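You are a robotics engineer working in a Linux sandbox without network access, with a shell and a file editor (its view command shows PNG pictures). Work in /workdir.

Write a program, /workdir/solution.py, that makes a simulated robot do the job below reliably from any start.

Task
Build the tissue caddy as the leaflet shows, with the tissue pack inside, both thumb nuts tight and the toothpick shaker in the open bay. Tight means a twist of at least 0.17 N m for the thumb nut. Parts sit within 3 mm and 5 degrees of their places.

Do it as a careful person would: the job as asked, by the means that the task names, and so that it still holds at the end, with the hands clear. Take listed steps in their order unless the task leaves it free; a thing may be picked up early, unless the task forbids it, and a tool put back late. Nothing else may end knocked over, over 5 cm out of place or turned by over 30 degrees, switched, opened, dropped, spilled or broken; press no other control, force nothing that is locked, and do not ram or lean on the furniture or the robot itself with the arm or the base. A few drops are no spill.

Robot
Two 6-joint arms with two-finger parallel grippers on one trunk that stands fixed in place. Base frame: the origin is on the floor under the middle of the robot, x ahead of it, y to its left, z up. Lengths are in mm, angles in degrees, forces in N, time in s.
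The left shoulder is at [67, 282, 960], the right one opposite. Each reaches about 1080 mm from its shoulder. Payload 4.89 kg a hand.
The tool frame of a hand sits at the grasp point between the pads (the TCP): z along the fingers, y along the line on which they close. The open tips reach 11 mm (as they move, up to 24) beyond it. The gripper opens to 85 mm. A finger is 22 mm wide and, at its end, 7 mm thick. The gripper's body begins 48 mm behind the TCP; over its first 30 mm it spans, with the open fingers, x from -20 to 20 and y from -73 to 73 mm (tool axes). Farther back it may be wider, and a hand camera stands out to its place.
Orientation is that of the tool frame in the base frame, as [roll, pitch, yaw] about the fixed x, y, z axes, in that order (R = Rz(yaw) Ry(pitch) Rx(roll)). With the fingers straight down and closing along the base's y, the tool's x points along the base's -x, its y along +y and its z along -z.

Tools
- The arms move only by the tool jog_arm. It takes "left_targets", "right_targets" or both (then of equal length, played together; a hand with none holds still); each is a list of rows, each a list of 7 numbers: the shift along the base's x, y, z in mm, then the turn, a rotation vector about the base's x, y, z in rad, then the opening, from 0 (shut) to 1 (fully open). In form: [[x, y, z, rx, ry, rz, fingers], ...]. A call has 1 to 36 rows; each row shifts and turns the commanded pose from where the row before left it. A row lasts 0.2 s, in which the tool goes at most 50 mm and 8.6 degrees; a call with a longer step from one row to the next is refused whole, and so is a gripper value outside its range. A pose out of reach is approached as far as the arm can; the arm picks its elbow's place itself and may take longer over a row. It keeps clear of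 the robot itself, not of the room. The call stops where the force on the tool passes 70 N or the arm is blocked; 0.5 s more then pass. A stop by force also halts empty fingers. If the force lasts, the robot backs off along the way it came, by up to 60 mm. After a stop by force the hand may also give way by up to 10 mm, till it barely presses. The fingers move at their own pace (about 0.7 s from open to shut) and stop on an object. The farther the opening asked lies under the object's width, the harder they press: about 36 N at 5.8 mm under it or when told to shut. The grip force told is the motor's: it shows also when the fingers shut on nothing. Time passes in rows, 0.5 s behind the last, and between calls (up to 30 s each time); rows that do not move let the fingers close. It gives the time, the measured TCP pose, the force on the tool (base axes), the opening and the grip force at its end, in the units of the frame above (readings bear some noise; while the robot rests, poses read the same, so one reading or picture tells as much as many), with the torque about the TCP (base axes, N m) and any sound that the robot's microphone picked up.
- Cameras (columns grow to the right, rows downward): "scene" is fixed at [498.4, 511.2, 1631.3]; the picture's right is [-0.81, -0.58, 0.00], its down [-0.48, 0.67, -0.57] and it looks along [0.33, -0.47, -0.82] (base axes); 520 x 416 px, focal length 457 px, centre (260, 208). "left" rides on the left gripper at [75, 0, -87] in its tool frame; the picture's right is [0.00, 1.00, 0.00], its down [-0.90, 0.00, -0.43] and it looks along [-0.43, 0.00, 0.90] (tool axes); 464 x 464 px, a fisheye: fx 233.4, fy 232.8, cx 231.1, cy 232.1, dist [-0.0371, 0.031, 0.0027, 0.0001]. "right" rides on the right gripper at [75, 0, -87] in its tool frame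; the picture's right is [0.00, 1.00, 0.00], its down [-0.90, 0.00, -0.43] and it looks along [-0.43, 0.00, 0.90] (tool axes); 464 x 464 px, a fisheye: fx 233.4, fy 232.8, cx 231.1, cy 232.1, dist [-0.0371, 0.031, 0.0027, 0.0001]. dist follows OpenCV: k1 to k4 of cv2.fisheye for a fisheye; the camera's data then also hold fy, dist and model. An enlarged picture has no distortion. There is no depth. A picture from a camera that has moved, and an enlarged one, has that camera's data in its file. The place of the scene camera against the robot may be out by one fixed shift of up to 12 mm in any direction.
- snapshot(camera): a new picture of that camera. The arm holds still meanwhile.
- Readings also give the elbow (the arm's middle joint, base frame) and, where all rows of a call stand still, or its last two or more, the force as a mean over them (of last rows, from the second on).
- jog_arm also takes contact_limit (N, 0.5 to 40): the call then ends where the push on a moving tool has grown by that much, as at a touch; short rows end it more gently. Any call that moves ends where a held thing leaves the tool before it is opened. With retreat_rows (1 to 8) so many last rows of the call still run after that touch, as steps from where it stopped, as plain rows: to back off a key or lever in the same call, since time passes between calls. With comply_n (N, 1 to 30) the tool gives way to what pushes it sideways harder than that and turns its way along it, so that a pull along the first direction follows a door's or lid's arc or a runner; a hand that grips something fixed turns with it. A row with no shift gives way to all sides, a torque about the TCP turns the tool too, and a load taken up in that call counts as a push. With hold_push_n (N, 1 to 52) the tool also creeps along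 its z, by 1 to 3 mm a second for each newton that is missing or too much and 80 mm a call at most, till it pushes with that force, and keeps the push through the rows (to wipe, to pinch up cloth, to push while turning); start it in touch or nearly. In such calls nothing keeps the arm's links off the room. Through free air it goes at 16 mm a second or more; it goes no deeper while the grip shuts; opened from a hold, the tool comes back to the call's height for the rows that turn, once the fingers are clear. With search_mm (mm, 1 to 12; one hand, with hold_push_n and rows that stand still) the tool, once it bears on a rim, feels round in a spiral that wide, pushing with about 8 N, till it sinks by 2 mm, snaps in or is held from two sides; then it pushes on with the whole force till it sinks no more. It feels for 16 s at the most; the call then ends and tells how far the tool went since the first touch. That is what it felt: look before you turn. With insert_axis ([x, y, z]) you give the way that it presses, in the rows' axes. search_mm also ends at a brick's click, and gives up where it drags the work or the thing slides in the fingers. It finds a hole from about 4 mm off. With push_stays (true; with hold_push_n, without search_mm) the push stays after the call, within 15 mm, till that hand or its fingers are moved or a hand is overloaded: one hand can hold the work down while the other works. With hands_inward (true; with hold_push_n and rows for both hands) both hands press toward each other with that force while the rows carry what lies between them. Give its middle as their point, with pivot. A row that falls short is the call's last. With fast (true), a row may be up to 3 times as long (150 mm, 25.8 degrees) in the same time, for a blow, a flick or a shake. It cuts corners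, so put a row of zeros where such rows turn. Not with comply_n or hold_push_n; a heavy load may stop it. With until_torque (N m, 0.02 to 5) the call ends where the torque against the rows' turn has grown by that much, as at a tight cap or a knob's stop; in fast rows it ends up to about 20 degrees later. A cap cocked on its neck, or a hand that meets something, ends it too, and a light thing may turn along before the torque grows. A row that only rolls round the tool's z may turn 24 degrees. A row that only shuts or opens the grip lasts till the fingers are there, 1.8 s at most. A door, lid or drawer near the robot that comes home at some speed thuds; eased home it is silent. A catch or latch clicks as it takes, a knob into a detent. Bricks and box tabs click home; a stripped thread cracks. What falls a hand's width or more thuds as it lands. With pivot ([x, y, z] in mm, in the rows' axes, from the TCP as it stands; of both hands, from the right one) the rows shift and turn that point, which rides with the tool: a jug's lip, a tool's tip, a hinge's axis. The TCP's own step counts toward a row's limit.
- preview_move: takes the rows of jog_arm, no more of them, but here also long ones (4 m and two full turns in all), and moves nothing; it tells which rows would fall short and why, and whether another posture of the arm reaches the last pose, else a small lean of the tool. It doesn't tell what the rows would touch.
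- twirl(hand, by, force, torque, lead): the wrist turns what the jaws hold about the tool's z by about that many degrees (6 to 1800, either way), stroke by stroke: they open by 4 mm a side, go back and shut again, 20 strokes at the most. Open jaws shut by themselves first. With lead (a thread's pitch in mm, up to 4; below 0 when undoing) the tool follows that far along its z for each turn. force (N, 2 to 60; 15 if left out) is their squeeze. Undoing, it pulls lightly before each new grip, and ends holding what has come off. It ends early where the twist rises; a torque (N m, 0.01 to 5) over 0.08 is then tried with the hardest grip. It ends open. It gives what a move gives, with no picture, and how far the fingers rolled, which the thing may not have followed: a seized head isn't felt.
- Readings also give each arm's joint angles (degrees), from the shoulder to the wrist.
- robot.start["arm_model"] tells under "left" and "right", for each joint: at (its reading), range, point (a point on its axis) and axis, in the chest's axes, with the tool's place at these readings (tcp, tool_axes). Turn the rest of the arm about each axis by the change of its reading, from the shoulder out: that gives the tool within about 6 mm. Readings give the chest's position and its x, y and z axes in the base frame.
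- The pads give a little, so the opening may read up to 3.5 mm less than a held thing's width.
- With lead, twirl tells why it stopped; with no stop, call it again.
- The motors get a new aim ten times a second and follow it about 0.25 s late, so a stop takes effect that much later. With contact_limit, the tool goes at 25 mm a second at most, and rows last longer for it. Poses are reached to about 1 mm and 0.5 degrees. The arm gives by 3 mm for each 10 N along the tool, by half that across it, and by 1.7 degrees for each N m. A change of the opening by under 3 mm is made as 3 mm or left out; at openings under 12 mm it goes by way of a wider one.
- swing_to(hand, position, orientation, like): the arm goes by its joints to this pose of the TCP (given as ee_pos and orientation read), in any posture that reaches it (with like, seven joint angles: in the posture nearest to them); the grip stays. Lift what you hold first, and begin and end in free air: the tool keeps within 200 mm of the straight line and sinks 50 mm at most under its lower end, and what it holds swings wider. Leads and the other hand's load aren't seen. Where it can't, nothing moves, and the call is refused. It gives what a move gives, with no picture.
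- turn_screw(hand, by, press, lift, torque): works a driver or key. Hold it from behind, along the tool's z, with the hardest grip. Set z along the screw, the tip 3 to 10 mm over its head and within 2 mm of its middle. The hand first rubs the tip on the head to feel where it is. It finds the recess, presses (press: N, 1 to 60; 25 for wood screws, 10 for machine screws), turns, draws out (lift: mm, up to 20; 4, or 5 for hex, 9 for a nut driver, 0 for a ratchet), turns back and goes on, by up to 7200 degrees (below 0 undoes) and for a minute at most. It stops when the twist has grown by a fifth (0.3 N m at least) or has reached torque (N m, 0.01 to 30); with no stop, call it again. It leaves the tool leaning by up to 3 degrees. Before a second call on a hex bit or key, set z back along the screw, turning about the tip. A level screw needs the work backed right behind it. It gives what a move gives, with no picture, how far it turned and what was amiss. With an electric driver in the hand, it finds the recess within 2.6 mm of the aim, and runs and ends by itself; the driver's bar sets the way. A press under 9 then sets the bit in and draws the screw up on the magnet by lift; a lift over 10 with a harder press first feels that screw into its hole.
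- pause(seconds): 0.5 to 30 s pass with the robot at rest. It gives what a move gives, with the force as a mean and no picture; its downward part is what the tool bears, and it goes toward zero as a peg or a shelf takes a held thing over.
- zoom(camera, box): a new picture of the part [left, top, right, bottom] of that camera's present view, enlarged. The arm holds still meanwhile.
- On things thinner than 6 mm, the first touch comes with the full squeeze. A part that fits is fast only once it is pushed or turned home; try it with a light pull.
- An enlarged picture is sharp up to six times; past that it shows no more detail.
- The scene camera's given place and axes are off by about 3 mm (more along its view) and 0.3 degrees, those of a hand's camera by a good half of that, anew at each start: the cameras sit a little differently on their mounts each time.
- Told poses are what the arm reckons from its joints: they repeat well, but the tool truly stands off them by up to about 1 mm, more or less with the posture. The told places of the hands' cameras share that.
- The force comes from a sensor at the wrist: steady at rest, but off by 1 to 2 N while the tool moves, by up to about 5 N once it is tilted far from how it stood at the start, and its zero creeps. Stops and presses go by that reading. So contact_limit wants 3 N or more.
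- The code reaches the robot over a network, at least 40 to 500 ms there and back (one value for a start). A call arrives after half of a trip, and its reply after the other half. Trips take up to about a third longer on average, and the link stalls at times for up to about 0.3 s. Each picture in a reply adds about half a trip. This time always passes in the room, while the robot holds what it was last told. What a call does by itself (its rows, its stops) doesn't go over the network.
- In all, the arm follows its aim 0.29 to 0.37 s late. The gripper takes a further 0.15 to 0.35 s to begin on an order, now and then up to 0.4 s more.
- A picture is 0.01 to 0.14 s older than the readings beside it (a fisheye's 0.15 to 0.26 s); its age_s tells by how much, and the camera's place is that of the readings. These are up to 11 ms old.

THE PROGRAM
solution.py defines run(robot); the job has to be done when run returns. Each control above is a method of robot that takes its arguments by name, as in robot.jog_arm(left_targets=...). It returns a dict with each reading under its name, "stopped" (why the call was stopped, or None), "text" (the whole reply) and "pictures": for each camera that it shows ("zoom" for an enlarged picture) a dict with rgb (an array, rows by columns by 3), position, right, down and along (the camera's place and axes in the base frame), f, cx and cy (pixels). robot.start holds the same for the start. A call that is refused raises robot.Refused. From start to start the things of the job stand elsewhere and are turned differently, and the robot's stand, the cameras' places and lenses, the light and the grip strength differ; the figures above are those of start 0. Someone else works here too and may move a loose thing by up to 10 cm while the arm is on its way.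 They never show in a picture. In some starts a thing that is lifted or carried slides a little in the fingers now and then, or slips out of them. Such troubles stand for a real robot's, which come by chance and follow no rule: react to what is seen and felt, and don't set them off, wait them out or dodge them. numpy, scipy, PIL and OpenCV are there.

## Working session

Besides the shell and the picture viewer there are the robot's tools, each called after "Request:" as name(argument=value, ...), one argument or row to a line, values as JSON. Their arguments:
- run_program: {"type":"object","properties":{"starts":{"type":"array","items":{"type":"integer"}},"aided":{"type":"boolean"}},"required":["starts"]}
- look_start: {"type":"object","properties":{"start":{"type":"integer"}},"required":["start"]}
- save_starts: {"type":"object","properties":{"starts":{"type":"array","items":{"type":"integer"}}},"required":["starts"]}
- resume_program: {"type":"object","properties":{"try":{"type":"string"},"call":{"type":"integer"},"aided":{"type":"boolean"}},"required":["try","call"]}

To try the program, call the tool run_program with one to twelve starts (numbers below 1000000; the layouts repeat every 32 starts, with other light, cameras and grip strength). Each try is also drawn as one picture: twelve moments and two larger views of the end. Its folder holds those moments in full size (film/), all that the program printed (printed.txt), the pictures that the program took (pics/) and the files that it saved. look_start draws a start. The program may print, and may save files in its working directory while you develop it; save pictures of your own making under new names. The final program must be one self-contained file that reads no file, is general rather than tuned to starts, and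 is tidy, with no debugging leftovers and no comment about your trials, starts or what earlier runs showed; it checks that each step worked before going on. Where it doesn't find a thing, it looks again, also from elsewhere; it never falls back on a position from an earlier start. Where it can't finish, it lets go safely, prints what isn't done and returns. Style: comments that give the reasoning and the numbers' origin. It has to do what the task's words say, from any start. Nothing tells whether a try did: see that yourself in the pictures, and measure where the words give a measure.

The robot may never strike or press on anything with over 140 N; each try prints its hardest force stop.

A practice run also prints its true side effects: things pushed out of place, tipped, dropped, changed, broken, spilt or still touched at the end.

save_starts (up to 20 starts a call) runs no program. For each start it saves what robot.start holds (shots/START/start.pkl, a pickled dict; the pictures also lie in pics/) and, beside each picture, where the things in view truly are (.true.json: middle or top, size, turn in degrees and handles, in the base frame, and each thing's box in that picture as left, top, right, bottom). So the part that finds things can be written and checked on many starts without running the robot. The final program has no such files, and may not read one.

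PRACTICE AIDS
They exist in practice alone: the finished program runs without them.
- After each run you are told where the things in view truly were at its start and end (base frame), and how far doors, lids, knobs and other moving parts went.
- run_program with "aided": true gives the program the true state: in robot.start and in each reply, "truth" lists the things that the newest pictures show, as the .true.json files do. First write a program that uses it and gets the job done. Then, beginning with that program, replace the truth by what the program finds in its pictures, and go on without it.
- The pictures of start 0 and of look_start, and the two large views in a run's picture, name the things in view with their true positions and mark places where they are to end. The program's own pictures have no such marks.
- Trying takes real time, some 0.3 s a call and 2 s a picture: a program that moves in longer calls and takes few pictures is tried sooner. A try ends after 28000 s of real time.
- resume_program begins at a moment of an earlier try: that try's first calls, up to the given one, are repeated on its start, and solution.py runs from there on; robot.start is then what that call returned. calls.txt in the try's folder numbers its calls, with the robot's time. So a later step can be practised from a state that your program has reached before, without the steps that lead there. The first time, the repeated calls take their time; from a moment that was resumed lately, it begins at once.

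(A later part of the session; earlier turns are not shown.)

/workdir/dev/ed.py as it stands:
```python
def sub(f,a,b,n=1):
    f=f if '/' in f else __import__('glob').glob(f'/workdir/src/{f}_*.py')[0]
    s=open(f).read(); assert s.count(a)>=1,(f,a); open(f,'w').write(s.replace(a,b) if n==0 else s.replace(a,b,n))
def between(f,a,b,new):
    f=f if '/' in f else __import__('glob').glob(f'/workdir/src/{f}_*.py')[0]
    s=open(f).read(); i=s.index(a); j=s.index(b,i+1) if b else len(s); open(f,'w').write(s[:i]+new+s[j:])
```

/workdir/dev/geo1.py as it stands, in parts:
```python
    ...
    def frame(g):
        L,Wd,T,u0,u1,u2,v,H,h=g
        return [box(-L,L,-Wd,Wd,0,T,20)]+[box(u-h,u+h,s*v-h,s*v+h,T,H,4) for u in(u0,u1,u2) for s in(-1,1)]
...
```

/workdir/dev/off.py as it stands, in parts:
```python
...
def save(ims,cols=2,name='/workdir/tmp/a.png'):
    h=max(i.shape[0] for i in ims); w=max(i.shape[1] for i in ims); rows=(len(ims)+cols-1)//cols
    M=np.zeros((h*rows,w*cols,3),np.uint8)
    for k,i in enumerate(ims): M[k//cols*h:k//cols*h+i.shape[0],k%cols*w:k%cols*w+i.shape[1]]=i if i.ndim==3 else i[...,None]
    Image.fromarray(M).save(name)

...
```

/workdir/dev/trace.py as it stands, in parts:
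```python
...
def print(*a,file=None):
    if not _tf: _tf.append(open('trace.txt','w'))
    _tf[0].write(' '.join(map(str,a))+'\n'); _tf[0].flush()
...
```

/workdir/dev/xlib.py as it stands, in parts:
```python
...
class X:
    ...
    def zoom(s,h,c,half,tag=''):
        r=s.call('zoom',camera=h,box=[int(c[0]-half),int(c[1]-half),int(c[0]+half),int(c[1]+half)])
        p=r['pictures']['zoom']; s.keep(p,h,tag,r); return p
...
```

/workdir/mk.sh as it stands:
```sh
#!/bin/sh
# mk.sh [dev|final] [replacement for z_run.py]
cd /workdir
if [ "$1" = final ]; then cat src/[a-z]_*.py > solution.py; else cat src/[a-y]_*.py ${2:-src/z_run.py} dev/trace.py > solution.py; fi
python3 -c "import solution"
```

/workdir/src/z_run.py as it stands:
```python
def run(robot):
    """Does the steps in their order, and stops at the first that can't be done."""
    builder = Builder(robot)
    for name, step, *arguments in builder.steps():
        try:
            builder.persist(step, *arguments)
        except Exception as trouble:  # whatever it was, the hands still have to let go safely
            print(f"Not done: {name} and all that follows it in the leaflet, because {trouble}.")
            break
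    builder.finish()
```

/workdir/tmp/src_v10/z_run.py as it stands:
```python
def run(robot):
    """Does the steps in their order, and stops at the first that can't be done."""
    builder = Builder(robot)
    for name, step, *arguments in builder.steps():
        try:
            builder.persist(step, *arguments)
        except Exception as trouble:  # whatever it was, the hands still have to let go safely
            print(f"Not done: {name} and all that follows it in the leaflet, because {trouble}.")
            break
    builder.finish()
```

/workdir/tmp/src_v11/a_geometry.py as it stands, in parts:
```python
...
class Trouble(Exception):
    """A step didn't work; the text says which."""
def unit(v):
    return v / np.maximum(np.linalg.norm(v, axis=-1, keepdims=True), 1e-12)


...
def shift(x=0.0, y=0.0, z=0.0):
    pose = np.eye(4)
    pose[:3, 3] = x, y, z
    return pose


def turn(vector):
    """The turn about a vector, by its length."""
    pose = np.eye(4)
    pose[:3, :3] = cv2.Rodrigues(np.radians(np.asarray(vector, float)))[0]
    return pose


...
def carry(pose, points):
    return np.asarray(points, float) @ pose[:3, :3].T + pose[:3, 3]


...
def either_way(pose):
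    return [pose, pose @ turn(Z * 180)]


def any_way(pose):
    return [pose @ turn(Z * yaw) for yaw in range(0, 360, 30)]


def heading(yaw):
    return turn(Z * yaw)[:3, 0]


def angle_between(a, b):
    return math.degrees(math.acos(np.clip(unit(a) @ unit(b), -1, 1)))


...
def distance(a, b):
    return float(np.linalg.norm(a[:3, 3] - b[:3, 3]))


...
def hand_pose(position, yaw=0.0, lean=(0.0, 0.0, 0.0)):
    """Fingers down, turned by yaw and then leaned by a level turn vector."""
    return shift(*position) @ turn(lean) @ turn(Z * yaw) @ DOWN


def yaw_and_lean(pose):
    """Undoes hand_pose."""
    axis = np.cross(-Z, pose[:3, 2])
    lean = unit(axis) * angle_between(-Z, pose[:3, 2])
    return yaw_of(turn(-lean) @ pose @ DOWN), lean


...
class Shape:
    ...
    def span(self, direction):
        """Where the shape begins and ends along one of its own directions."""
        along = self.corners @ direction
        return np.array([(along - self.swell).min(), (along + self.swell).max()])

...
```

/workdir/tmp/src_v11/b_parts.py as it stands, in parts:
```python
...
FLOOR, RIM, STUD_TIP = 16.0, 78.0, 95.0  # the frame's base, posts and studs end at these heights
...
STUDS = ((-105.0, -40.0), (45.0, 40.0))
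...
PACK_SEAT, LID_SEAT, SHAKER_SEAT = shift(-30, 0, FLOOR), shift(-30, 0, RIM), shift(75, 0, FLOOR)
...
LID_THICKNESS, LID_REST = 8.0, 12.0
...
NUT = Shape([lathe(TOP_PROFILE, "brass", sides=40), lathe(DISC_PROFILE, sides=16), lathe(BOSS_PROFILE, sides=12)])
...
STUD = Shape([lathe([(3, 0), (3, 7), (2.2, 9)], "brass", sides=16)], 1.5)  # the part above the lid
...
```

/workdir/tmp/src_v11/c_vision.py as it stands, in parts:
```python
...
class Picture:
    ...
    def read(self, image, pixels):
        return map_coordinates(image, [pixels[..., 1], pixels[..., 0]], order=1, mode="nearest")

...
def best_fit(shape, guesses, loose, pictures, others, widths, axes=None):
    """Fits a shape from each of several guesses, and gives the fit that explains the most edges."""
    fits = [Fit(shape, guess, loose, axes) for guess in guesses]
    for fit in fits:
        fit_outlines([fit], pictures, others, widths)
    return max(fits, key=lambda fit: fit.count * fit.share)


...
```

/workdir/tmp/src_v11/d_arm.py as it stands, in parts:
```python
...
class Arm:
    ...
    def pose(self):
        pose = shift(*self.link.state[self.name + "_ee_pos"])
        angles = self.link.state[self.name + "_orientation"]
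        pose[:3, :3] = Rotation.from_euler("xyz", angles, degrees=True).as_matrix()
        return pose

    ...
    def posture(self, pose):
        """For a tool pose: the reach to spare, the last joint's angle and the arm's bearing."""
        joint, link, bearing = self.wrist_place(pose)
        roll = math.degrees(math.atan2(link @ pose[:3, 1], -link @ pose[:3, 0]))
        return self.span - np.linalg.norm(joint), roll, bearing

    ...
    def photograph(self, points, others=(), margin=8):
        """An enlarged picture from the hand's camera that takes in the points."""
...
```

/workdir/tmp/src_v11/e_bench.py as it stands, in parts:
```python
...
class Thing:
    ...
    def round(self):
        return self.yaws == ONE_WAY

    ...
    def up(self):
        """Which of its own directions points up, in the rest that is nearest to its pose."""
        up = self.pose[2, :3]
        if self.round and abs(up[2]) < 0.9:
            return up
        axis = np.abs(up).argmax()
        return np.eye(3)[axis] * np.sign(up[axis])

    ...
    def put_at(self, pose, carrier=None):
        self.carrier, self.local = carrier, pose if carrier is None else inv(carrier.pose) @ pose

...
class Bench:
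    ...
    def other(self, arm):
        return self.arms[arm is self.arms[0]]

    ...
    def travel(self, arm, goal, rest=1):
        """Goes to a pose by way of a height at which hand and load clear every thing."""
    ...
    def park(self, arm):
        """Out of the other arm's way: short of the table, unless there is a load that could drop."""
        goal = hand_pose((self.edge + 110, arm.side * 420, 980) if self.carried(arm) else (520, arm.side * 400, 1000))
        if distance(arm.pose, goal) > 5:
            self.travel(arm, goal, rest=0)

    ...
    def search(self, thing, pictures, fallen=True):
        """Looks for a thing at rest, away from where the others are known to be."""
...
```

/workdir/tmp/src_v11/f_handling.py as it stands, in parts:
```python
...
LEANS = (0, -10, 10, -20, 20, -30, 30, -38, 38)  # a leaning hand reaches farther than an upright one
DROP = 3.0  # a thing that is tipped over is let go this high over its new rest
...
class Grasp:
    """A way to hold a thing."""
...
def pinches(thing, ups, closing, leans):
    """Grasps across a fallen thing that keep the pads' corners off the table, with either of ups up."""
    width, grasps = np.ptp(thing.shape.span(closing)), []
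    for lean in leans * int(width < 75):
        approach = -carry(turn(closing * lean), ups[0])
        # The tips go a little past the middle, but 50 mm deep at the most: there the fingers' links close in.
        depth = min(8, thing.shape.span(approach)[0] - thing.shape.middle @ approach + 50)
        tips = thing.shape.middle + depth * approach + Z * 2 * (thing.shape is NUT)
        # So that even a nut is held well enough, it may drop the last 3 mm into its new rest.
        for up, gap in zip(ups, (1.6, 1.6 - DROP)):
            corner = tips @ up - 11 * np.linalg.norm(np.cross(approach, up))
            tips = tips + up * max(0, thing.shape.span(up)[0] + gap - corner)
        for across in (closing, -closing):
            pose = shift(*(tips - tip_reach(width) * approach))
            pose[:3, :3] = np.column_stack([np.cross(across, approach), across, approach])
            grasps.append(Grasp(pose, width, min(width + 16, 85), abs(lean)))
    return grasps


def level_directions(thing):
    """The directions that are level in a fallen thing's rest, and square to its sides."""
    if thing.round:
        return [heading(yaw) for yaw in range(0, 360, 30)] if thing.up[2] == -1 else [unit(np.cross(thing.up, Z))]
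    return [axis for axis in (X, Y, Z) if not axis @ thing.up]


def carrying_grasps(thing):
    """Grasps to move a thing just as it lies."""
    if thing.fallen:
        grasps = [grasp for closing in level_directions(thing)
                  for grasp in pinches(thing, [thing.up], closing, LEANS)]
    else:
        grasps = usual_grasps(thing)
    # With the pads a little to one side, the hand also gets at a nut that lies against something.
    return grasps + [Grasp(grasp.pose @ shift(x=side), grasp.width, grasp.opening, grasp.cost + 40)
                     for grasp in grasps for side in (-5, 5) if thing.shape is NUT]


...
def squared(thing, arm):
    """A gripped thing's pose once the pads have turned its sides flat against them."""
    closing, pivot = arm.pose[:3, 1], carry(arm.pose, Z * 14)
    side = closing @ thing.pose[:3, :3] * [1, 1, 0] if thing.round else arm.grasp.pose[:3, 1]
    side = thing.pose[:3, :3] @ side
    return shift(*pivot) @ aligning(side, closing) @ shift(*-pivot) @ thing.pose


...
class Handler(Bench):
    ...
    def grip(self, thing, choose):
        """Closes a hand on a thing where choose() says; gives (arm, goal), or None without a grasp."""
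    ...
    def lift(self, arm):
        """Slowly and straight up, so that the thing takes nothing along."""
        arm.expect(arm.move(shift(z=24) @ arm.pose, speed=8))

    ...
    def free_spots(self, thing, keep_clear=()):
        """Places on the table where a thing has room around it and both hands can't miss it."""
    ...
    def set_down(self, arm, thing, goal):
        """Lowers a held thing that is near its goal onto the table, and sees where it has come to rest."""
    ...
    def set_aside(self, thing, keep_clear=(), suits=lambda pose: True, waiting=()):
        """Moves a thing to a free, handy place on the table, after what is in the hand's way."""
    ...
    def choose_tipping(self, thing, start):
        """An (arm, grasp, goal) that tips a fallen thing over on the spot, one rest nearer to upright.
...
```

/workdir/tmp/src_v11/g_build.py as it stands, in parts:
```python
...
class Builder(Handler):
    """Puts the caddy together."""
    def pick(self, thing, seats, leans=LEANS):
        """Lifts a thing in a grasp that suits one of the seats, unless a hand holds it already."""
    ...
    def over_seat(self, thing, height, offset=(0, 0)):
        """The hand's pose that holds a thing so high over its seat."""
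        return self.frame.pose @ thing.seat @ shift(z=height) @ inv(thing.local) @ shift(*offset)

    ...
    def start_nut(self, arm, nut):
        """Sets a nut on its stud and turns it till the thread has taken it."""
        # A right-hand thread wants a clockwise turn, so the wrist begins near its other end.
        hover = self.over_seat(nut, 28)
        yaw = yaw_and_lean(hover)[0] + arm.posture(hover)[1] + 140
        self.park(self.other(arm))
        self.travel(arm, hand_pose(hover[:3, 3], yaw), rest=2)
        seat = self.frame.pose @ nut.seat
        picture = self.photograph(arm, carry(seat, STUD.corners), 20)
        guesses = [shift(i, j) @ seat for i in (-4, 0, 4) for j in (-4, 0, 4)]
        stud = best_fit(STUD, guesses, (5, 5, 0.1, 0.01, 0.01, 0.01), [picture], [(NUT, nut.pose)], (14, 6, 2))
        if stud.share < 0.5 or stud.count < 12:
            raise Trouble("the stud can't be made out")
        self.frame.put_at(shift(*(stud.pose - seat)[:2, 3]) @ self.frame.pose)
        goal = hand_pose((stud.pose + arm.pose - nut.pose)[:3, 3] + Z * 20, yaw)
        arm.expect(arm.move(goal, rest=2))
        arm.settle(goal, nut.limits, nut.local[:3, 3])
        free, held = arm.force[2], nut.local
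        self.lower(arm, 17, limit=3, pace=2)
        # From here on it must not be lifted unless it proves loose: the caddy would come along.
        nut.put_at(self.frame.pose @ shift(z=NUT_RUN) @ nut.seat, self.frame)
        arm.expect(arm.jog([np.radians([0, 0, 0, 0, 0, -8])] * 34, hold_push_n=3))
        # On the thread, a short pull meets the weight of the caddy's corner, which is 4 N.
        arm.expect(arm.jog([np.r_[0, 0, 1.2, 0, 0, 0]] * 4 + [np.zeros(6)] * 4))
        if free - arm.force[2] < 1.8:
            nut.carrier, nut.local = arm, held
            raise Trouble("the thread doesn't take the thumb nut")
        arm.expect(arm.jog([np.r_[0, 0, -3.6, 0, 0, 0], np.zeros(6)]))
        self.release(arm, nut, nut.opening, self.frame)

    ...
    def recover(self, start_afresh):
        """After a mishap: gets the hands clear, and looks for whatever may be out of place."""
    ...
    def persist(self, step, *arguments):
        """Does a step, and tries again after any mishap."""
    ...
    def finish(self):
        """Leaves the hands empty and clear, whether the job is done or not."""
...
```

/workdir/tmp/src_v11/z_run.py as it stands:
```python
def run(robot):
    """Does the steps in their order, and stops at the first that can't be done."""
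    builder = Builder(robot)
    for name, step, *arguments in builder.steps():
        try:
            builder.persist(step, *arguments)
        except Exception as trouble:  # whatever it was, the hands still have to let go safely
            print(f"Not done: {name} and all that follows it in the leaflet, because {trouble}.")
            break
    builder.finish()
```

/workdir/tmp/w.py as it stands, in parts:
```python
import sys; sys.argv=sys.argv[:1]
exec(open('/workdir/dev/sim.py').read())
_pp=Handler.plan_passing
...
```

View /workdir/tmp/a.png

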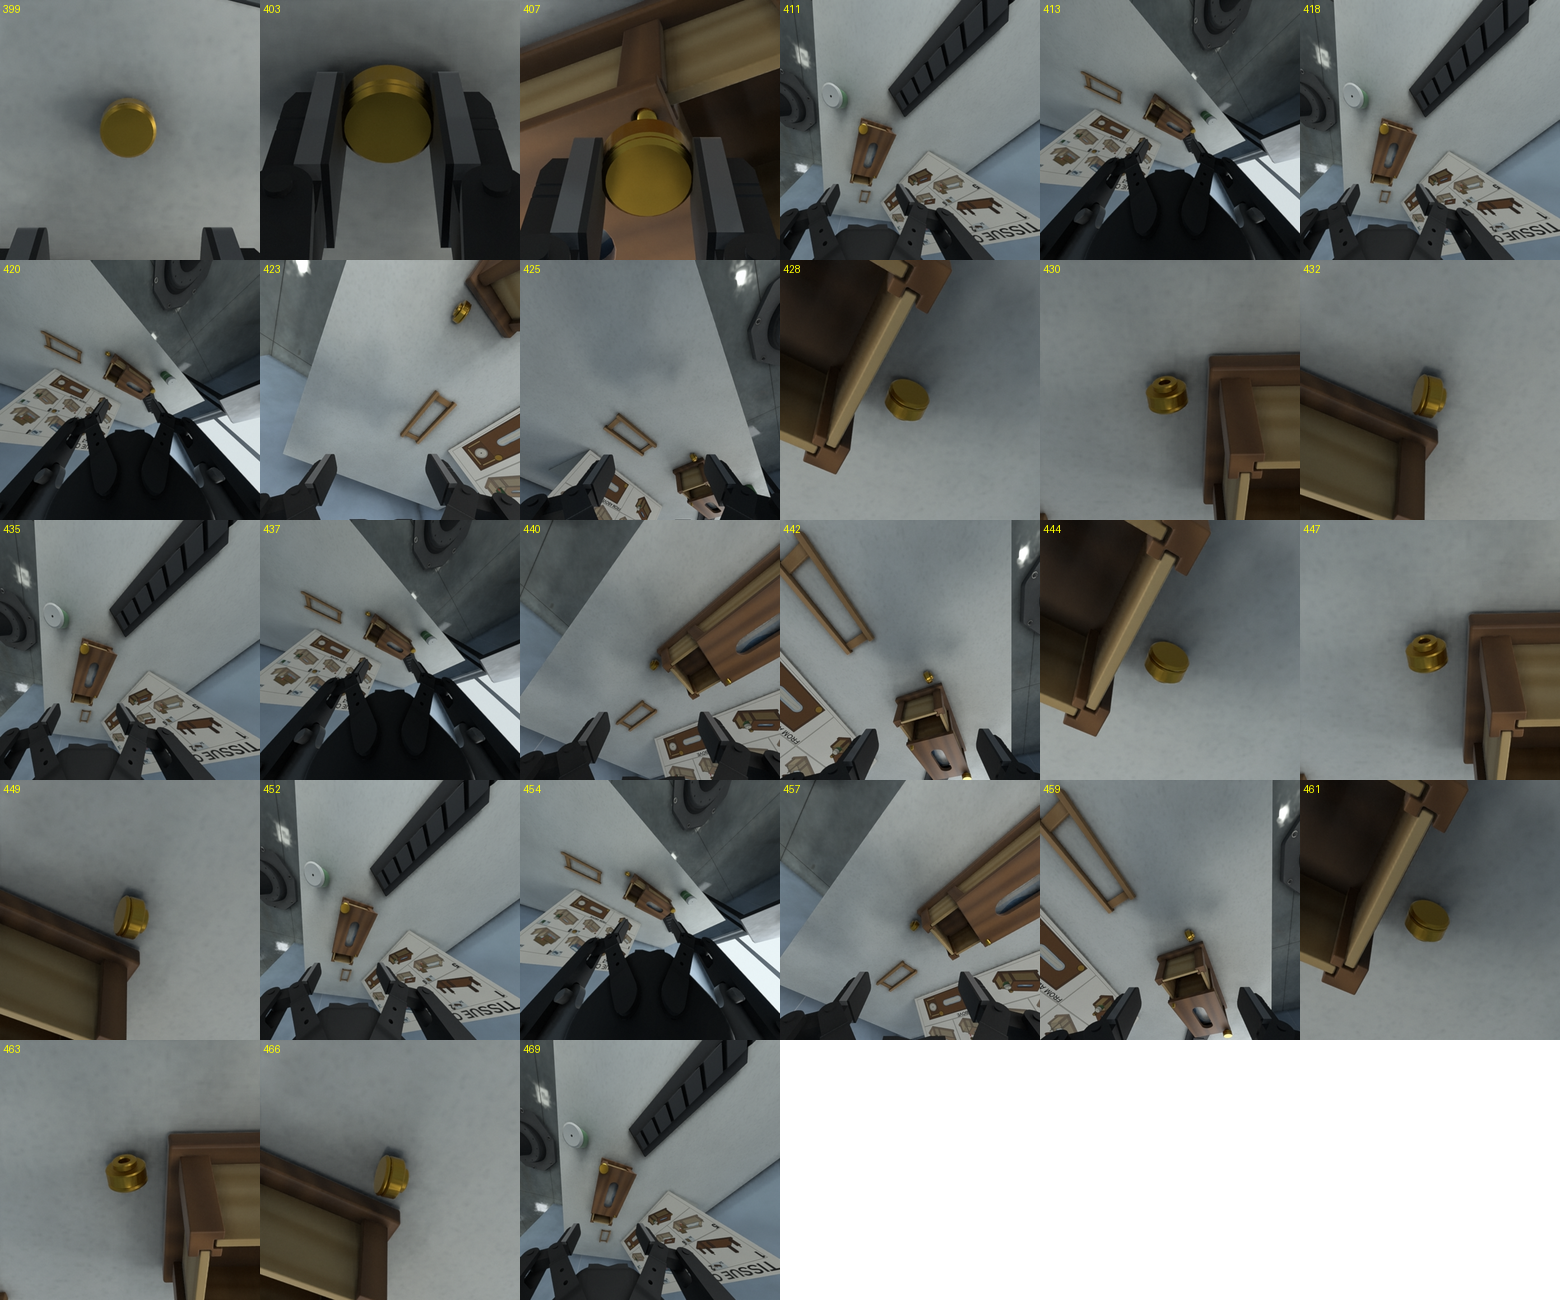

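```bash
cd /workdir && for b in 038 039 040 041 042 043 044 046 048; do n=$(ls -d runs/${b}_start*/trace.txt 2>/dev/null | wc -l); inj=$(grep -l INJECTED runs/${b}_start*/trace.txt 2>/dev/null| wc -l); echo "$b n=$n inj=$inj"; done; cat $(grep -L INJECTED runs/03[5-9]_start*/trace.txt runs/04*_start*/trace.txt) | grep "trying again" | cut -c1-110 | sort | uniq -c | sort -rn | head -30; grep -L INJECTED runs/03[5-9]_start*/trace.txt runs/04*_start*/trace.txt | wc -l
```

```text
038 n=0 inj=0
039 n=0 inj=0
040 n=0 inj=0
041 n=0 inj=0
042 n=0 inj=0
043 n=0 inj=0
044 n=1 inj=0
046 n=10 inj=0
048 n=10 inj=0
      9 trying again: there is no way to move the thumb nut
      4 trying again: the thread doesn't take the thumb nut
      3 trying again: the thumb nut isn't where it was
      3 trying again: the short panel can't be watched
      2 trying again: the right arm was stopped: stopped in row 4 (right hand): the held thing left the tool; the comm
      2 trying again: the lid doesn't go home
      2 trying again: the left arm was stopped: stopped in row 16 (left hand): the held thing left the tool; the comma
      1 trying again: the tissue pack isn't where it was
      1 trying again: the tissue pack isn't seen in its place
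      1 trying again: the right arm was stopped: stopped in row 11 (right hand): the held thing left the tool; the com
      1 trying again: the left arm was stopped: stopped in row 5 (left hand): the held thing left the tool; the comman
31
```

```bash
cd /workdir && cat > tmp/t.py <<'EOF'
import re,glob,numpy as np
# stud fits: first and second nut
rows=[]
for f in sorted(glob.glob('runs/03[5-9]_start*/trace.txt')+glob.glob('runs/04*_start*/trace.txt')):
    T=open(f).read()
    if 'INJECTED' in T: continue
    k=0; first=True
    for l in T.split('\n'):
        if 'torque asked for' in l or 'N m' in l and 'twirl' in l: k+=1; first=True
        m=re.search(r'best brass12 p\[\d+\] ([\d.]+) n(\d+) d \[(.*?)\]',l)
        if m and first:
            d=np.array(m[3].split(),float); rows.append((min(k,1),float(m[1]),int(m[2]),np.hypot(*d[:2]),f)); first=False
for k in (0,1):
    r=[x for x in rows if x[0]==k]; a=np.array([x[1:4] for x in r])
    print(k,len(r),'share',np.percentile(a[:,0],[0,5,25,50]),'n',np.percentile(a[:,1],[0,5,25,50]),'d',np.percentile(a[:,2],[50,90,100]).round(1),'bad',[(x[1],x[2],x[4][5:-10]) for x in r if x[1]<.55 or x[2]<13])
EOF
python3 tmp/t.py; grep -n "doesn't take" -B14 runs/048_start284/trace.txt | cut -c1-200 | grep -v "grasp"; grep -n "doesn't take" -A12 runs/048_start284/trace.txt | cut -c1-200
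```

```text
0 31 share [0.63 0.69 0.82 0.86] n [17. 19. 20. 24.] d [1.  1.6 1.9] bad []
1 30 share [0.57   0.6235 0.71   0.79  ] n [15. 16. 19. 21.] d [1.8 2.9 4.1] bad []
248-  [341 861s] opening 46.0 right [792.2, -43.0, 842.5] [-179.4, 0.2, -90.6] F [-0.2, -0.5, 0.6] T [0.09, -0.04, 0.04] w 46.0 0.1
249-      best walnut194 p[97] 1.00 n121 d [-0.68 -0.01  0.01  0.    0.   -0.19]
250-   MISFIT lid [ 0.01 -0.68 -0.19]
251-[344 865s] fit_nut thumb nut 
252-[344 865s] stand_up thumb nut
254-      best brass36 p[98] 1.00 n28 d [-0.01 -0.09  0.15 -0.   -0.    0.07]
255-  [349 878s] opening 16.0 right [731.9, -359.1, 766.1] [-179.5, -0.2, 176.8] F [-0.5, -0.1, 1.3] T [0.0, -0.12, 0.06] w 22.8 30.4
256-      best brass31 p[99] 0.93 n28 d [ 0.78 -0.1   0.01 -0.   -0.   -0.32]
257-      best brass12 p[100] 0.96 n27 d [ 0.36  0.07  0.   -0.    0.   -0.  ]
258-   [358 899s] settled [-0.01 -0.3   0.29 -0.3   0.2  -0.37]
259-    [359 902s] jog_arm >> stopped in row 8 (right hand): TOUCH
260-  [359 902s] lower right 17.0 -> 10.7 right [802.7, -118.1, 861.1] [179.7, -0.2, -27.1] F [-0.3, 0.0, 0.6] T [0.03, -0.11, 0.06] w 22.8 30.5
261-  [361 912s] PULL right [803.0, -118.4, 865.3] [179.6, -0.3, 61.0] F [-1.6, 0.6, 0.2] T [-0.1, -0.26, 0.03] w 22.8 30.4
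262:trying again: the thread doesn't take the thumb nut
262:trying again: the thread doesn't take the thumb nut
263-[361 912s] recover 
264-[362 915s] find_again frame
265-      best walnut273 p[101, 102] 0.92 n495 d [-1.33 -0.94 -0.08 -0.04 -0.02 -0.07]
266-      best walnut273 p[101, 102] 0.04 n26 d [ 87.86  -5.47   0.06   0.     0.   -10.91]
267-   found (760.71,-13.46,740.00) yaw 89.45 tilt 0.00
268-[367 929s] fit_nut thumb nut 
269-      best brass12 p[103] 0.96 n27 d [ 1.54  0.82  0.   -0.    0.   -0.  ]
270-   [371 942s] settled [-0.08  0.27 -0.1  -0.2   0.1  -0.12]
271-    [372 945s] jog_arm >> stopped in row 9 (right hand): TOUCH
272-  [372 945s] lower right 17.0 -> 12.1 right [801.8, -118.8, 860.1] [179.8, 0.0, -27.4] F [-1.4, 0.3, 1.8] T [-0.05, -0.11, 0.05] w 22.8 30.5
273-  [374 956s] PULL right [802.2, -118.0, 859.9] [179.7, 0.1, 60.7] F [-0.8, 1.3, -4.7] T [-0.08, -0.13, 0.03] w 22.3 30.6
274-  [376 959s] opening 38.0 right [802.7, -119.0, 857.9] [179.8, -0.1, 60.7] F [-0.8, 0.3, 0.5] T [-0.06, -0.13, 0.05] w 37.5 0.0
```

```bash
cd /workdir && python3 - <<'EOF'
from PIL import Image
import glob,json
ps=['runs/049_start314/pics/407_zoom.png','runs/049_start314/pics/373_zoom.png']
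for r in ('049_start310','049_start320'):
    L=[l.split() for l in open(f'runs/{r}/calls.txt')]
    print(r,[l[0] for l in L if l[-1]=='twirl'], [p[-12:-9] for p in sorted(glob.glob(f'runs/{r}/pics/*zoom.png'))][-16:])
im=Image.new('RGB',(1400,700))
for i,p in enumerate(ps): im.paste(Image.open(p).convert('RGB').resize((700,700)),(700*i,0))
im.save('tmp/a.png'); print(open(ps[0][:-4]+'.json').read()[:700])
EOF
sed -n '/^def fit_outlines/,/^def locate/p' src/c_vision.py | head -130
```

```text
049_start310 ['306', '309', '312', '358', '361', '364'] ['370', '378', '380', '382', '384', '387', '389', '393', '396', '407', '422', '426', '430', '431', '437', '441']
049_start320 ['351', '354', '403', '406'] ['411', '420', '422', '425', '427', '429', '431', '435', '438', '450', '462', '466', '470', '471', '478', '482']
{"position": [892.8, -24.5, 966.8], "right": [-0.3418, -0.9397, -0.0012], "down": [-0.8481, 0.308, 0.431], "along": [-0.4048, 0.1483, -0.9024], "f": 931.4, "cx": 232.3, "cy": 166.8, "age_s": 0.216}
def fit_outlines(fits, pictures, others=(), widths=(14, 7, 3, 2), shaky=(), shake=(1,) * 6):
    """Moves shapes till their outlines lie on the pictures' edges, searching ever more narrowly.

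    The pictures in shaky share an error in their camera's pose, as loose as shake. It is fitted
    along with the shapes and returned."""
    loose = np.concatenate([fit.loose for fit in fits] + [shake])
    steps, cameras = np.zeros(len(loose)), {picture: picture.pose for picture in shaky}
    for width in widths:
        matches = [[picture.match_edges(fit.shape, fit.pose, list(others) + [
            (other.shape, other.pose) for other in fits if other is not fit], width)
            for picture in pictures] for fit in fits]

        def misses(steps):
            correction, found = nudge(steps[-6:]), []
            for picture in shaky:
                picture.pose = cameras[picture] @ correction
            for fit, step, matched in zip(fits, steps.reshape(-1, 6), matches):
                fit.pose = fit.posed(step)
                found.append(np.concatenate([dots(picture.pixels(carry(fit.pose, points)) - pixels, normals)
                                             for picture, (points, pixels, normals, _) in zip(pictures, matched)]))
            return found

        def weighed(steps):
            # Far misses are other things' edges and count little. Neighbouring points share
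            # their errors, so the guess is weighed as if a point were good to one pixel only.
            scale, miss = 0.2 + width / 6, np.concatenate(misses(steps))
            return np.r_[np.sign(miss) * scale * np.sqrt(np.log1p((miss / scale) ** 2)), steps / loose]

        steps = least_squares(weighed, steps, x_scale=np.minimum(loose, 1), max_nfev=20).x
        for fit, miss, matched in zip(fits, misses(steps), matches):
            fit.count = int((np.abs(miss) < 1.3).sum())
            fit.share = fit.count / max(sum(match[3] for match in matched), 1)
    return nudge(steps[-6:])


def best_fit(shape, guesses, loose, pictures, others, widths, axes=None):
    """Fits a shape from each of several guesses, and gives the fit that explains the most edges."""
    fits = [Fit(shape, guess, loose, axes) for guess in guesses]
    for fit in fits:
        fit_outlines([fit], pictures, others, widths)
    return max(fits, key=lambda fit: fit.count * fit.share)


def table_grid(xs, ys, level, cell):
    return np.stack(np.meshgrid(np.arange(*xs, cell), np.arange(*ys, cell), [level], indexing="ij"), -1)[:, :, 0]


def candidates(shape, rest, yaws, picture, others, area):
    """Where a picture shows something of a shape's colour and silhouette: (score, pose) pairs.

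    rest is the shape's pose when it rests at x = y = 0; area gives the spans of x and y to search."""
    corners = carry(rest, np.concatenate([piece.corners for piece in shape.pieces if piece.colour]))
    size, level = np.linalg.norm(np.ptp(corners, axis=0)), corners[:, 2].min() + 0.3 * np.ptp(corners[:, 2])
    cell = max(2.0, size / 55)
    grid = table_grid(*area, level, cell)
    pixels = picture.pixels(grid)
    flat = (picture.read(picture.mask(shape.colour), pixels) * picture.holds(pixels)).astype(np.float32)
    spots = flat > 0.1
    flat[spots] *= ~picture.hidden(grid[spots], others)
    _, _, boxes, middles = cv2.connectedComponentsWithStats((flat > 0.5).astype(np.uint8))
    half, found = int(size / cell), []
    padded = cv2.copyMakeBorder(flat, *[half] * 4, cv2.BORDER_CONSTANT)
    for (left, top, width, height, cells), middle in zip(boxes[1:], middles[1:]):
        if cells * cell ** 2 < 0.015 * size ** 2:
            continue
        # Perspective leans a silhouette, so it is drawn for the place of this very patch.
        here = grid[round(middle[1]), round(middle[0]), :2]
        window = padded[top:top + height + 2 * half, left:left + width + 2 * half]
        scored = []
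        for yaw in yaws:
            kernel = np.zeros((2 * half + 1,) * 2, np.uint8)
            for piece in sorted(shape.pieces, key=lambda piece: not piece.colour):
                seen = picture.on_level(picture.pixels(carry(place(*here, 0, yaw) @ rest, piece.corners)), level)
                polygon = cv2.convexHull(np.int32(((seen[:, :2] - here)[:, ::-1] / cell + half) * 8))
                cv2.fillConvexPoly(kernel, polygon, 1 if piece.colour else 2, shift=3)
            inside, around = kernel == 1, (cv2.dilate(kernel, np.ones((7, 7))) > 0) & (kernel == 0)
            weights = (inside / max(inside.sum(), 1) - around / around.sum()).astype(np.float32)
            _, score, _, (column, row) = cv2.minMaxLoc(cv2.matchTemplate(window, weights, cv2.TM_CCORR))
            scored.append((score, place(*grid[top + row, left + column, :2], 0, yaw) @ rest))
        # The best of each half turn goes on: a frame looks much the same from either end.
        for part in (scored[:30], scored[30:]):
            found += sorted(part, key=lambda pair: -pair[0])[:1]
    return found


def locate(shape, rests, pictures, others, area):
```

View /workdir/tmp/a.png

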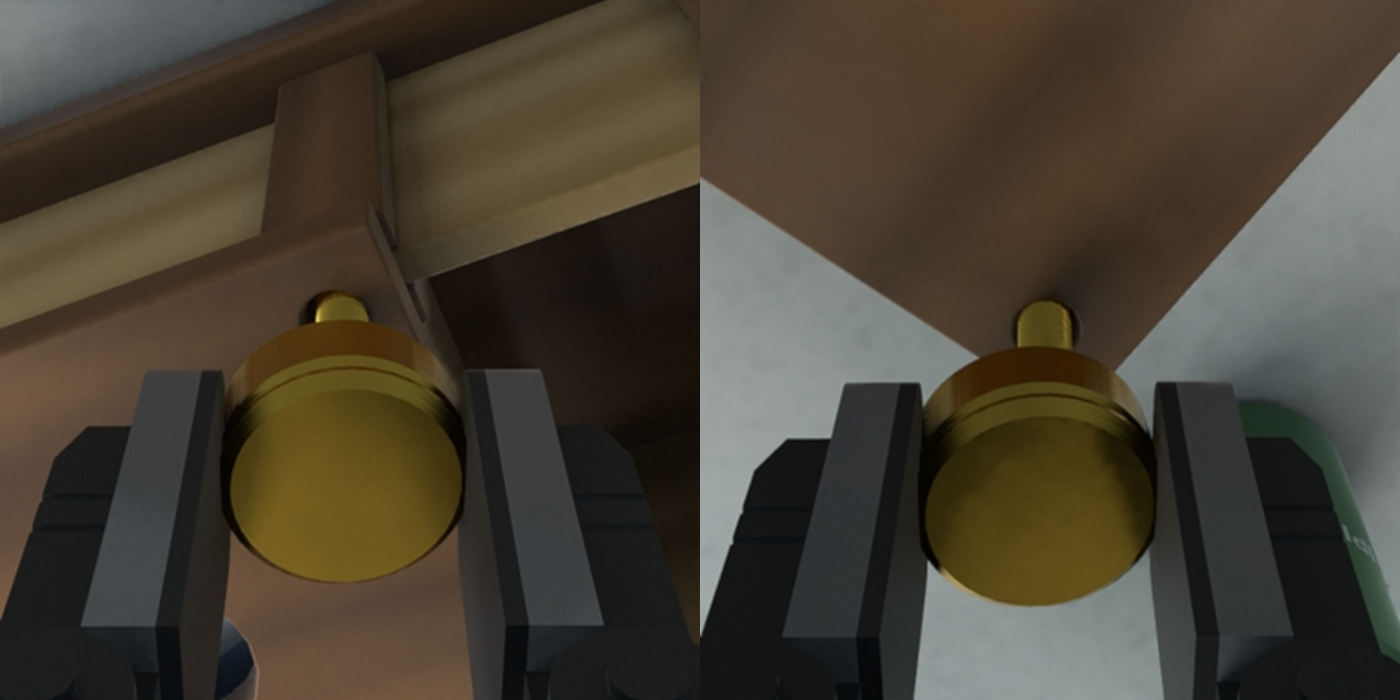

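```bash
cd /workdir && cat > tmp/e.py <<'EOF'
import sys; sys.path.insert(0,'/workdir/dev')
from ed import *
sub('f','''    """The directions that are level in a fallen thing's rest, and square to its sides."""
    if thing.round:
        return [heading(yaw) for yaw in range(0, 360, 30)] if thing.up[2] == -1 else [unit(np.cross(thing.up, Z))]
''','''    """The directions that are level in a fallen thing's rest and that the jaws may close along."""
    if thing.round:
        across = X if thing.up[2] == -1 else unit(np.cross(thing.up, Z))
        return [carry(turn(thing.up * yaw), across) for yaw in range(0, 360, 30)]
''')
sub('f','''        grasps = [grasp for closing in level_directions(thing)
                  for grasp in pinches(thing, [thing.up], closing, LEANS)]
''','''        grasps = [grasp for closing in level_directions(thing)[:6]
                  for grasp in pinches(thing, [thing.up], closing, LEANS)]
''')
sub('f','''    width, grasps = np.ptp(thing.shape.span(closing)), []
''','''    width, grasps = np.ptp(thing.shape.span(closing)), []
    askew = thing.round and abs(closing[2]) > 0.1  # a round thing is held best across its axis
''')
sub('f','''Grasp(pose, width, min(width + 16, 85), abs(lean)))''','''Grasp(pose, width, min(width + 16, 85), abs(lean) + 45 * askew))''')
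sub('f','''    side = thing.pose[:3, :3] @ side
    return shift(*pivot)''','''    if np.linalg.norm(side) < 0.95:  # a round thing that is held by its ends has no such sides
        return thing.pose
    side = thing.pose[:3, :3] @ side
    return shift(*pivot)''')
between('g','''        self.travel(arm, hand_pose(hover[:3, 3], yaw), rest=2)
''','''        self.frame.put_at(shift(*(stud.pose - seat)''','''        seat = self.frame.pose @ nut.seat
        guesses = [shift(i, j) @ seat for i in (-4, 0, 4) for j in (-4, 0, 4)]
        for back in (0, 6):  # where the nut hides too much of the stud, it steps back from the camera's side
            self.travel(arm, hand_pose(hover[:3, 3], yaw) @ shift(x=-back), rest=2)
            pictures = [self.photograph(arm, carry(seat, STUD.corners), 20)]
            stud = best_fit(STUD, guesses, (5, 5, 0.1, 0.01, 0.01, 0.01), pictures, [(NUT, nut.pose)], (14, 6, 2))
            if stud.share >= 0.5 and stud.count >= 12:
                break
        else:
            raise Trouble("the stud can't be made out")
''')
EOF
cat dev/ed.py; python3 tmp/e.py; sed -n '/def start_nut/,/arm.settle/p' src/g_build.py
```

```text
def sub(f,a,b,n=1):
    f=f if '/' in f else __import__('glob').glob(f'/workdir/src/{f}_*.py')[0]
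    s=open(f).read(); assert s.count(a)>=1,(f,a); open(f,'w').write(s.replace(a,b) if n==0 else s.replace(a,b,n))
def between(f,a,b,new):
    f=f if '/' in f else __import__('glob').glob(f'/workdir/src/{f}_*.py')[0]
    s=open(f).read(); i=s.index(a); j=s.index(b,i+1) if b else len(s); open(f,'w').write(s[:i]+new+s[j:])
    def start_nut(self, arm, nut):
        """Sets a nut on its stud and turns it till the thread has taken it."""
        # A right-hand thread wants a clockwise turn, so the wrist begins near its other end.
        hover = self.over_seat(nut, 28)
        yaw = yaw_and_lean(hover)[0] + arm.posture(hover)[1] + 140
        self.park(self.other(arm))
        seat = self.frame.pose @ nut.seat
        guesses = [shift(i, j) @ seat for i in (-4, 0, 4) for j in (-4, 0, 4)]
        for back in (0, 6):  # where the nut hides too much of the stud, it steps back from the camera's side
            self.travel(arm, hand_pose(hover[:3, 3], yaw) @ shift(x=-back), rest=2)
            pictures = [self.photograph(arm, carry(seat, STUD.corners), 20)]
            stud = best_fit(STUD, guesses, (5, 5, 0.1, 0.01, 0.01, 0.01), pictures, [(NUT, nut.pose)], (14, 6, 2))
            if stud.share >= 0.5 and stud.count >= 12:
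                break
        else:
            raise Trouble("the stud can't be made out")
        self.frame.put_at(shift(*(stud.pose - seat)[:2, 3]) @ self.frame.pose)
        goal = hand_pose((stud.pose + arm.pose - nut.pose)[:3, 3] + Z * 20, yaw)
        arm.expect(arm.move(goal, rest=2))
        arm.settle(goal, nut.limits, nut.local[:3, 3])
```

```bash
cd /workdir && cat > dev/z_nut.py <<'EOF'
def run(robot):
    b = Builder(robot); G=globals()
    rng=np.random.default_rng(int(robot.start['left_ee_pos'][0]*10))
    for step in (b.survey, b.calibrate, b.read_rack, b.bring_frame, b.calibrate): b.persist(step)
    b.persist(b.fit, b.lid, either_way(LID_SEAT))
    nu, cg = next_ups, carrying_grasps
    def lay(nut, angle):
        G['next_ups']=lambda t:[carry(turn(heading(y)*angle),Z) for y in rng.permutation(range(0,360,30))]
        try:
            held=b.grip(nut,lambda: b.choose_tipping(nut,nut.pose))
            if not held:
                b.set_aside(nut,suits=lambda p: b.choose_tipping(nut,p)); held=b.grip(nut,lambda: b.choose_tipping(nut,nut.pose))
        finally: G['next_ups']=nu
        arm,(goal,)=held; b.lift(arm); b.set_down(arm,nut,shift(z=-DROP)@goal)
    for nut,stud,angle in zip(b.nuts,STUDS,(84,44)):
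        for skew in rng.permutation([1,2,3]):
            try:
                if nut.up[2]==-1 or nut.fallen and abs(angle_between(nut.up,Z)-angle)>20: b.persist(b.stand_up,nut)
                if not nut.fallen: lay(nut,angle)
                print('INJECTED rest',round(angle_between(nut.up,Z)),'skew',30*skew)
                if not nut.fallen: continue
                G['carrying_grasps']=lambda t:[g for c in (level_directions(t)[skew],) for g in pinches(t,[t.up],c,LEANS[:3])] if t.fallen else cg(t)
                spots=b.free_spots(nut); before=nut.middle
                b.set_aside(nut,suits=lambda p: distance(p,nut.pose)>35)
                print('INJECTED moved',round(np.linalg.norm(nut.middle-before)),'rest now',round(angle_between(nut.up,Z)))
            except Trouble as t:
                print('INJECTED failed',t); b.recover(True)
            finally: G['carrying_grasps']=cg
        try:
            seats = any_way(shift(*stud, RIM + LID_THICKNESS))
            arm=b.pick(nut,seats,leans=(0,))
            hover = b.over_seat(nut, 28); yaw = yaw_and_lean(hover)[0] + arm.posture(hover)[1] + 140
            b.park(b.other(arm)); seat=b.frame.pose@nut.seat
            for back in (0,3,6,9):
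                b.travel(arm, hand_pose(hover[:3, 3], yaw) @ shift(x=-back), rest=2)
                st=best_fit(STUD,[shift(i, j) @ seat for i in (-4, 0, 4) for j in (-4, 0, 4)],(5, 5, 0.1, 0.01, 0.01, 0.01),[b.photograph(arm, carry(seat, STUD.corners), 20)],[(NUT, nut.pose)], (14, 6, 2))
                print('INJECTED stud back',back,round(st.share,2),st.count,(st.pose-seat)[:3,3]@arm.pose[:3,:2])
        except Trouble as t: print('INJECTED failed',t); b.recover(True)
        b.persist(b.fit_nut,nut,stud)
    b.finish()
EOF
./mk.sh dev dev/z_nut.py
```

```text
(no output)
```

Request:
run_program(
  starts=[2,7,13,26],
  aided=true,
)

```text
start 2: the program ran to its end; ended at 260 s after 110 calls; force stops 0; side effects: none; picture: runs/050_start2/film.png
truly, at the start (base frame, mm): caddy frame middle [840.0, -125.0, 787.0], turned 2.0 degrees; cross panel middle [866.0, 124.0, 779.0], turned 5.0 degrees; cross panel middle [857.0, 219.0, 779.0], turned 5.0 degrees; cross panel middle [851.0, 283.0, 779.0], turned 5.0 degrees; long panel middle [848.0, 315.0, 779.0], turned 5.0 degrees; long panel middle [860.0, 187.0, 779.0], turned 5.0 degrees; short panel middle [863.0, 156.0, 779.0], turned 5.0 degrees; short panel middle [854.0, 251.0, 779.0], turned 5.0 degrees; tissue pack middle [717.0, -331.0, 765.0], turned 147.0 degrees; slotted lid middle [850.0, -369.0, 756.0], turned -90.0 degrees; toothpick shaker middle [669.0, 266.0, 783.0], turned 66.0 degrees; thumb nut middle [685.0, -93.0, 747.0], turned 150.0 degrees; thumb nut middle [679.0, -149.0, 747.0], turned -26.0 degrees; lid rest middle [850.0, -369.0, 746.0], turned -90.0 degrees; panel stand middle [857.0, 219.0, 753.0], turned -85.0 degrees
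truly, at the end (base frame, mm): caddy frame middle [745.0, 4.0, 787.0], turned 1.0 degrees; cross panel middle [866.0, 124.0, 779.0], turned 5.0 degrees; cross panel middle [857.0, 219.0, 779.0], turned 5.0 degrees; cross panel middle [851.0, 283.0, 779.0], turned 5.0 degrees; long panel middle [848.0, 315.0, 779.0], turned 5.0 degrees; long panel middle [860.0, 187.0, 779.0], turned 5.0 degrees; short panel middle [863.0, 156.0, 779.0], turned 5.0 degrees; short panel middle [854.0, 251.0, 779.0], turned 5.0 degrees; tissue pack middle [717.0, -331.0, 765.0], turned 147.0 degrees; slotted lid middle [715.0, 4.0, 822.0], turned 1.0 degrees; toothpick shaker middle [669.0, 266.0, 783.0], turned 66.0 degrees; thumb nut middle [753.0, -240.0, 747.0], turned 119.0 degrees; thumb nut middle [679.0, -149.0, 747.0], turned -26.0 degrees; lid rest middle [850.0, -369.0, 746.0], turned -89.0 degrees

start 7: the program ran to its end; ended at 1493 s after 456 calls; force stops 0; side effects: none; picture: runs/050_start7/film.png
truly, at the start (base frame, mm): caddy frame middle [895.0, -79.0, 787.0], turned 104.0 degrees; cross panel middle [768.0, 145.0, 779.0], turned 0.0 degrees; cross panel middle [767.0, 241.0, 779.0], turned 0.0 degrees; cross panel middle [767.0, 305.0, 779.0], turned 0.0 degrees; long panel middle [767.0, 337.0, 779.0], turned 0.0 degrees; long panel middle [768.0, 209.0, 779.0], turned 0.0 degrees; short panel middle [768.0, 177.0, 779.0], turned 0.0 degrees; short panel middle [767.0, 273.0, 779.0], turned 0.0 degrees; tissue pack middle [762.0, -304.0, 765.0], turned 74.0 degrees; slotted lid middle [913.0, -355.0, 756.0], turned -107.0 degrees; toothpick shaker middle [723.0, -81.0, 783.0], turned 10.0 degrees; thumb nut middle [872.0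, 132.0, 747.0], turned 151.0 degrees; thumb nut middle [667.0, -47.0, 747.0], turned -78.0 degrees; panel stand middle [767.0, 241.0, 753.0], turned -90.0 degrees; lid rest middle [913.0, -355.0, 746.0], turned -107.0 degrees
truly, at the end (base frame, mm): caddy frame middle [773.0, -29.0, 787.0], turned 73.0 degrees; cross panel middle [768.0, 145.0, 779.0], turned 0.0 degrees; cross panel middle [767.0, 241.0, 779.0], turned 0.0 degrees; cross panel middle [767.0, 305.0, 779.0], turned 0.0 degrees; long panel middle [767.0, 337.0, 779.0], turned 0.0 degrees; long panel middle [768.0, 209.0, 779.0], turned 0.0 degrees; short panel middle [768.0, 177.0, 779.0], turned 0.0 degrees; short panel middle [767.0, 273.0, 779.0], turned 0.0 degrees; tissue pack middle [762.0, -304.0, 765.0], turned 74.0 degrees; slotted lid middle [764.0, -58.0, 822.0], turned -107.0 degrees; toothpick shaker middle [639.0, -180.0, 783.0], turned 10.0 degrees; thumb nut middle [748.0, 25.0, 833.0], turned 122.0 degrees; thumb nut middle [779.0, -142.0, 833.0], turned -131.0 degrees; panel stand middle [767.0, 241.0, 753.0], turned -90.0 degrees

start 13: the program ran to its end; ended at 1263 s after 420 calls; force stops 0; side effects: none; picture: runs/050_start13/film.png
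truly, at the start (base frame, mm): caddy frame middle [794.0, -21.0, 787.0], turned 169.0 degrees; cross panel middle [869.0, 139.0, 779.0], turned 31.0 degrees; cross panel middle [820.0, 222.0, 779.0], turned 31.0 degrees; cross panel middle [787.0, 277.0, 779.0], turned 31.0 degrees; long panel middle [771.0, 304.0, 779.0], turned 31.0 degrees; long panel middle [836.0, 194.0, 779.0], turned 31.0 degrees; short panel middle [853.0, 167.0, 779.0], turned 31.0 degrees; short panel middle [804.0, 249.0, 779.0], turned 31.0 degrees; tissue pack middle [775.0, -208.0, 765.0], turned 88.0 degrees; slotted lid middle [948.0, -342.0, 756.0], turned -74.0 degrees; toothpick shaker middle [984.0, 41.0, 783.0], turned -151.0 degrees; thumb nut middle [924.0, -154.0, 747.0], turned 160.0 degrees; thumb nut middle [669.0, -287.0, 747.0], turned 169.0 degrees; panel stand middle [820.0, 222.0, 753.0], turned -59.0 degrees
truly, at the end (base frame, mm): caddy frame middle [741.0, -42.0, 787.0], turned -150.0 degrees; cross panel middle [869.0, 139.0, 779.0], turned 31.0 degrees; cross panel middle [820.0, 222.0, 779.0], turned 31.0 degrees; cross panel middle [787.0, 277.0, 779.0], turned 31.0 degrees; long panel middle [771.0, 304.0, 779.0], turned 31.0 degrees; long panel middle [836.0, 194.0, 779.0], turned 31.0 degrees; short panel middle [853.0, 167.0, 779.0], turned 31.0 degrees; short panel middle [804.0, 249.0, 779.0], turned 31.0 degrees; tissue pack middle [775.0, -208.0, 765.0], turned 88.0 degrees; slotted lid middle [767.0, -26.0, 822.0], turned 30.0 degrees; toothpick shaker middle [984.0, 41.0, 783.0], turned -151.0 degrees; thumb nut middle [722.0, -99.0, 833.0], turned 171.0 degrees; thumb nut middle [813.0, 45.0, 833.0], turned -82.0 degrees; panel stand middle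 [820.0, 222.0, 753.0], turned -59.0 degrees

start 26: the program ran to its end; ended at 1419 s after 498 calls; force stops 0; side effects: none; picture: runs/050_start26/film.png
truly, at the start (base frame, mm): caddy frame middle [880.0, -4.0, 787.0], turned -96.0 degrees; cross panel middle [825.0, 242.0, 779.0], turned -28.0 degrees; cross panel middle [871.0, 326.0, 779.0], turned -28.0 degrees; cross panel middle [901.0, 383.0, 779.0], turned -28.0 degrees; long panel middle [916.0, 411.0, 779.0], turned -28.0 degrees; long panel middle [855.0, 298.0, 779.0], turned -28.0 degrees; short panel middle [840.0, 270.0, 779.0], turned -28.0 degrees; short panel middle [886.0, 354.0, 779.0], turned -28.0 degrees; tissue pack middle [716.0, -169.0, 765.0], turned -82.0 degrees; slotted lid middle [846.0, -253.0, 756.0], turned -84.0 degrees; toothpick shaker middle [656.0, 189.0, 783.0], turned -14.0 degrees; thumb nut middle [725.0, -18.0, 747.0], turned -28.0 degrees; thumb nut middle [714.0, 121.0, 747.0], turned 15.0 degrees; lid rest middle [846.0, -253.0, 746.0], turned -84.0 degrees; panel stand middle [871.0, 326.0, 753.0], turned -118.0 degrees
truly, at the end (base frame, mm): caddy frame middle [792.0, 53.0, 787.0], turned -102.0 degrees; cross panel middle [825.0, 242.0, 779.0], turned -28.0 degrees; cross panel middle [871.0, 326.0, 779.0], turned -28.0 degrees; cross panel middle [901.0, 383.0, 779.0], turned -28.0 degrees; long panel middle [916.0, 411.0, 779.0], turned -28.0 degrees; long panel middle [855.0, 298.0, 779.0], turned -28.0 degrees; short panel middle [840.0, 270.0, 779.0], turned -28.0 degrees; short panel middle [886.0, 354.0, 779.0], turned -28.0 degrees; tissue pack middle [716.0, -169.0, 765.0], turned -82.0 degrees; slotted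 lid middle [797.0, 83.0, 822.0], turned 78.0 degrees; toothpick shaker middle [656.0, 189.0, 783.0], turned -14.0 degrees; thumb nut middle [774.0, 164.0, 833.0], turned -107.0 degrees; thumb nut middle [822.0, 1.0, 833.0], turned 17.0 degrees; panel stand middle [871.0, 326.0, 753.0], turned -118.0 degrees; lid rest middle [847.0, -253.0, 746.0], turned -84.0 degrees
```

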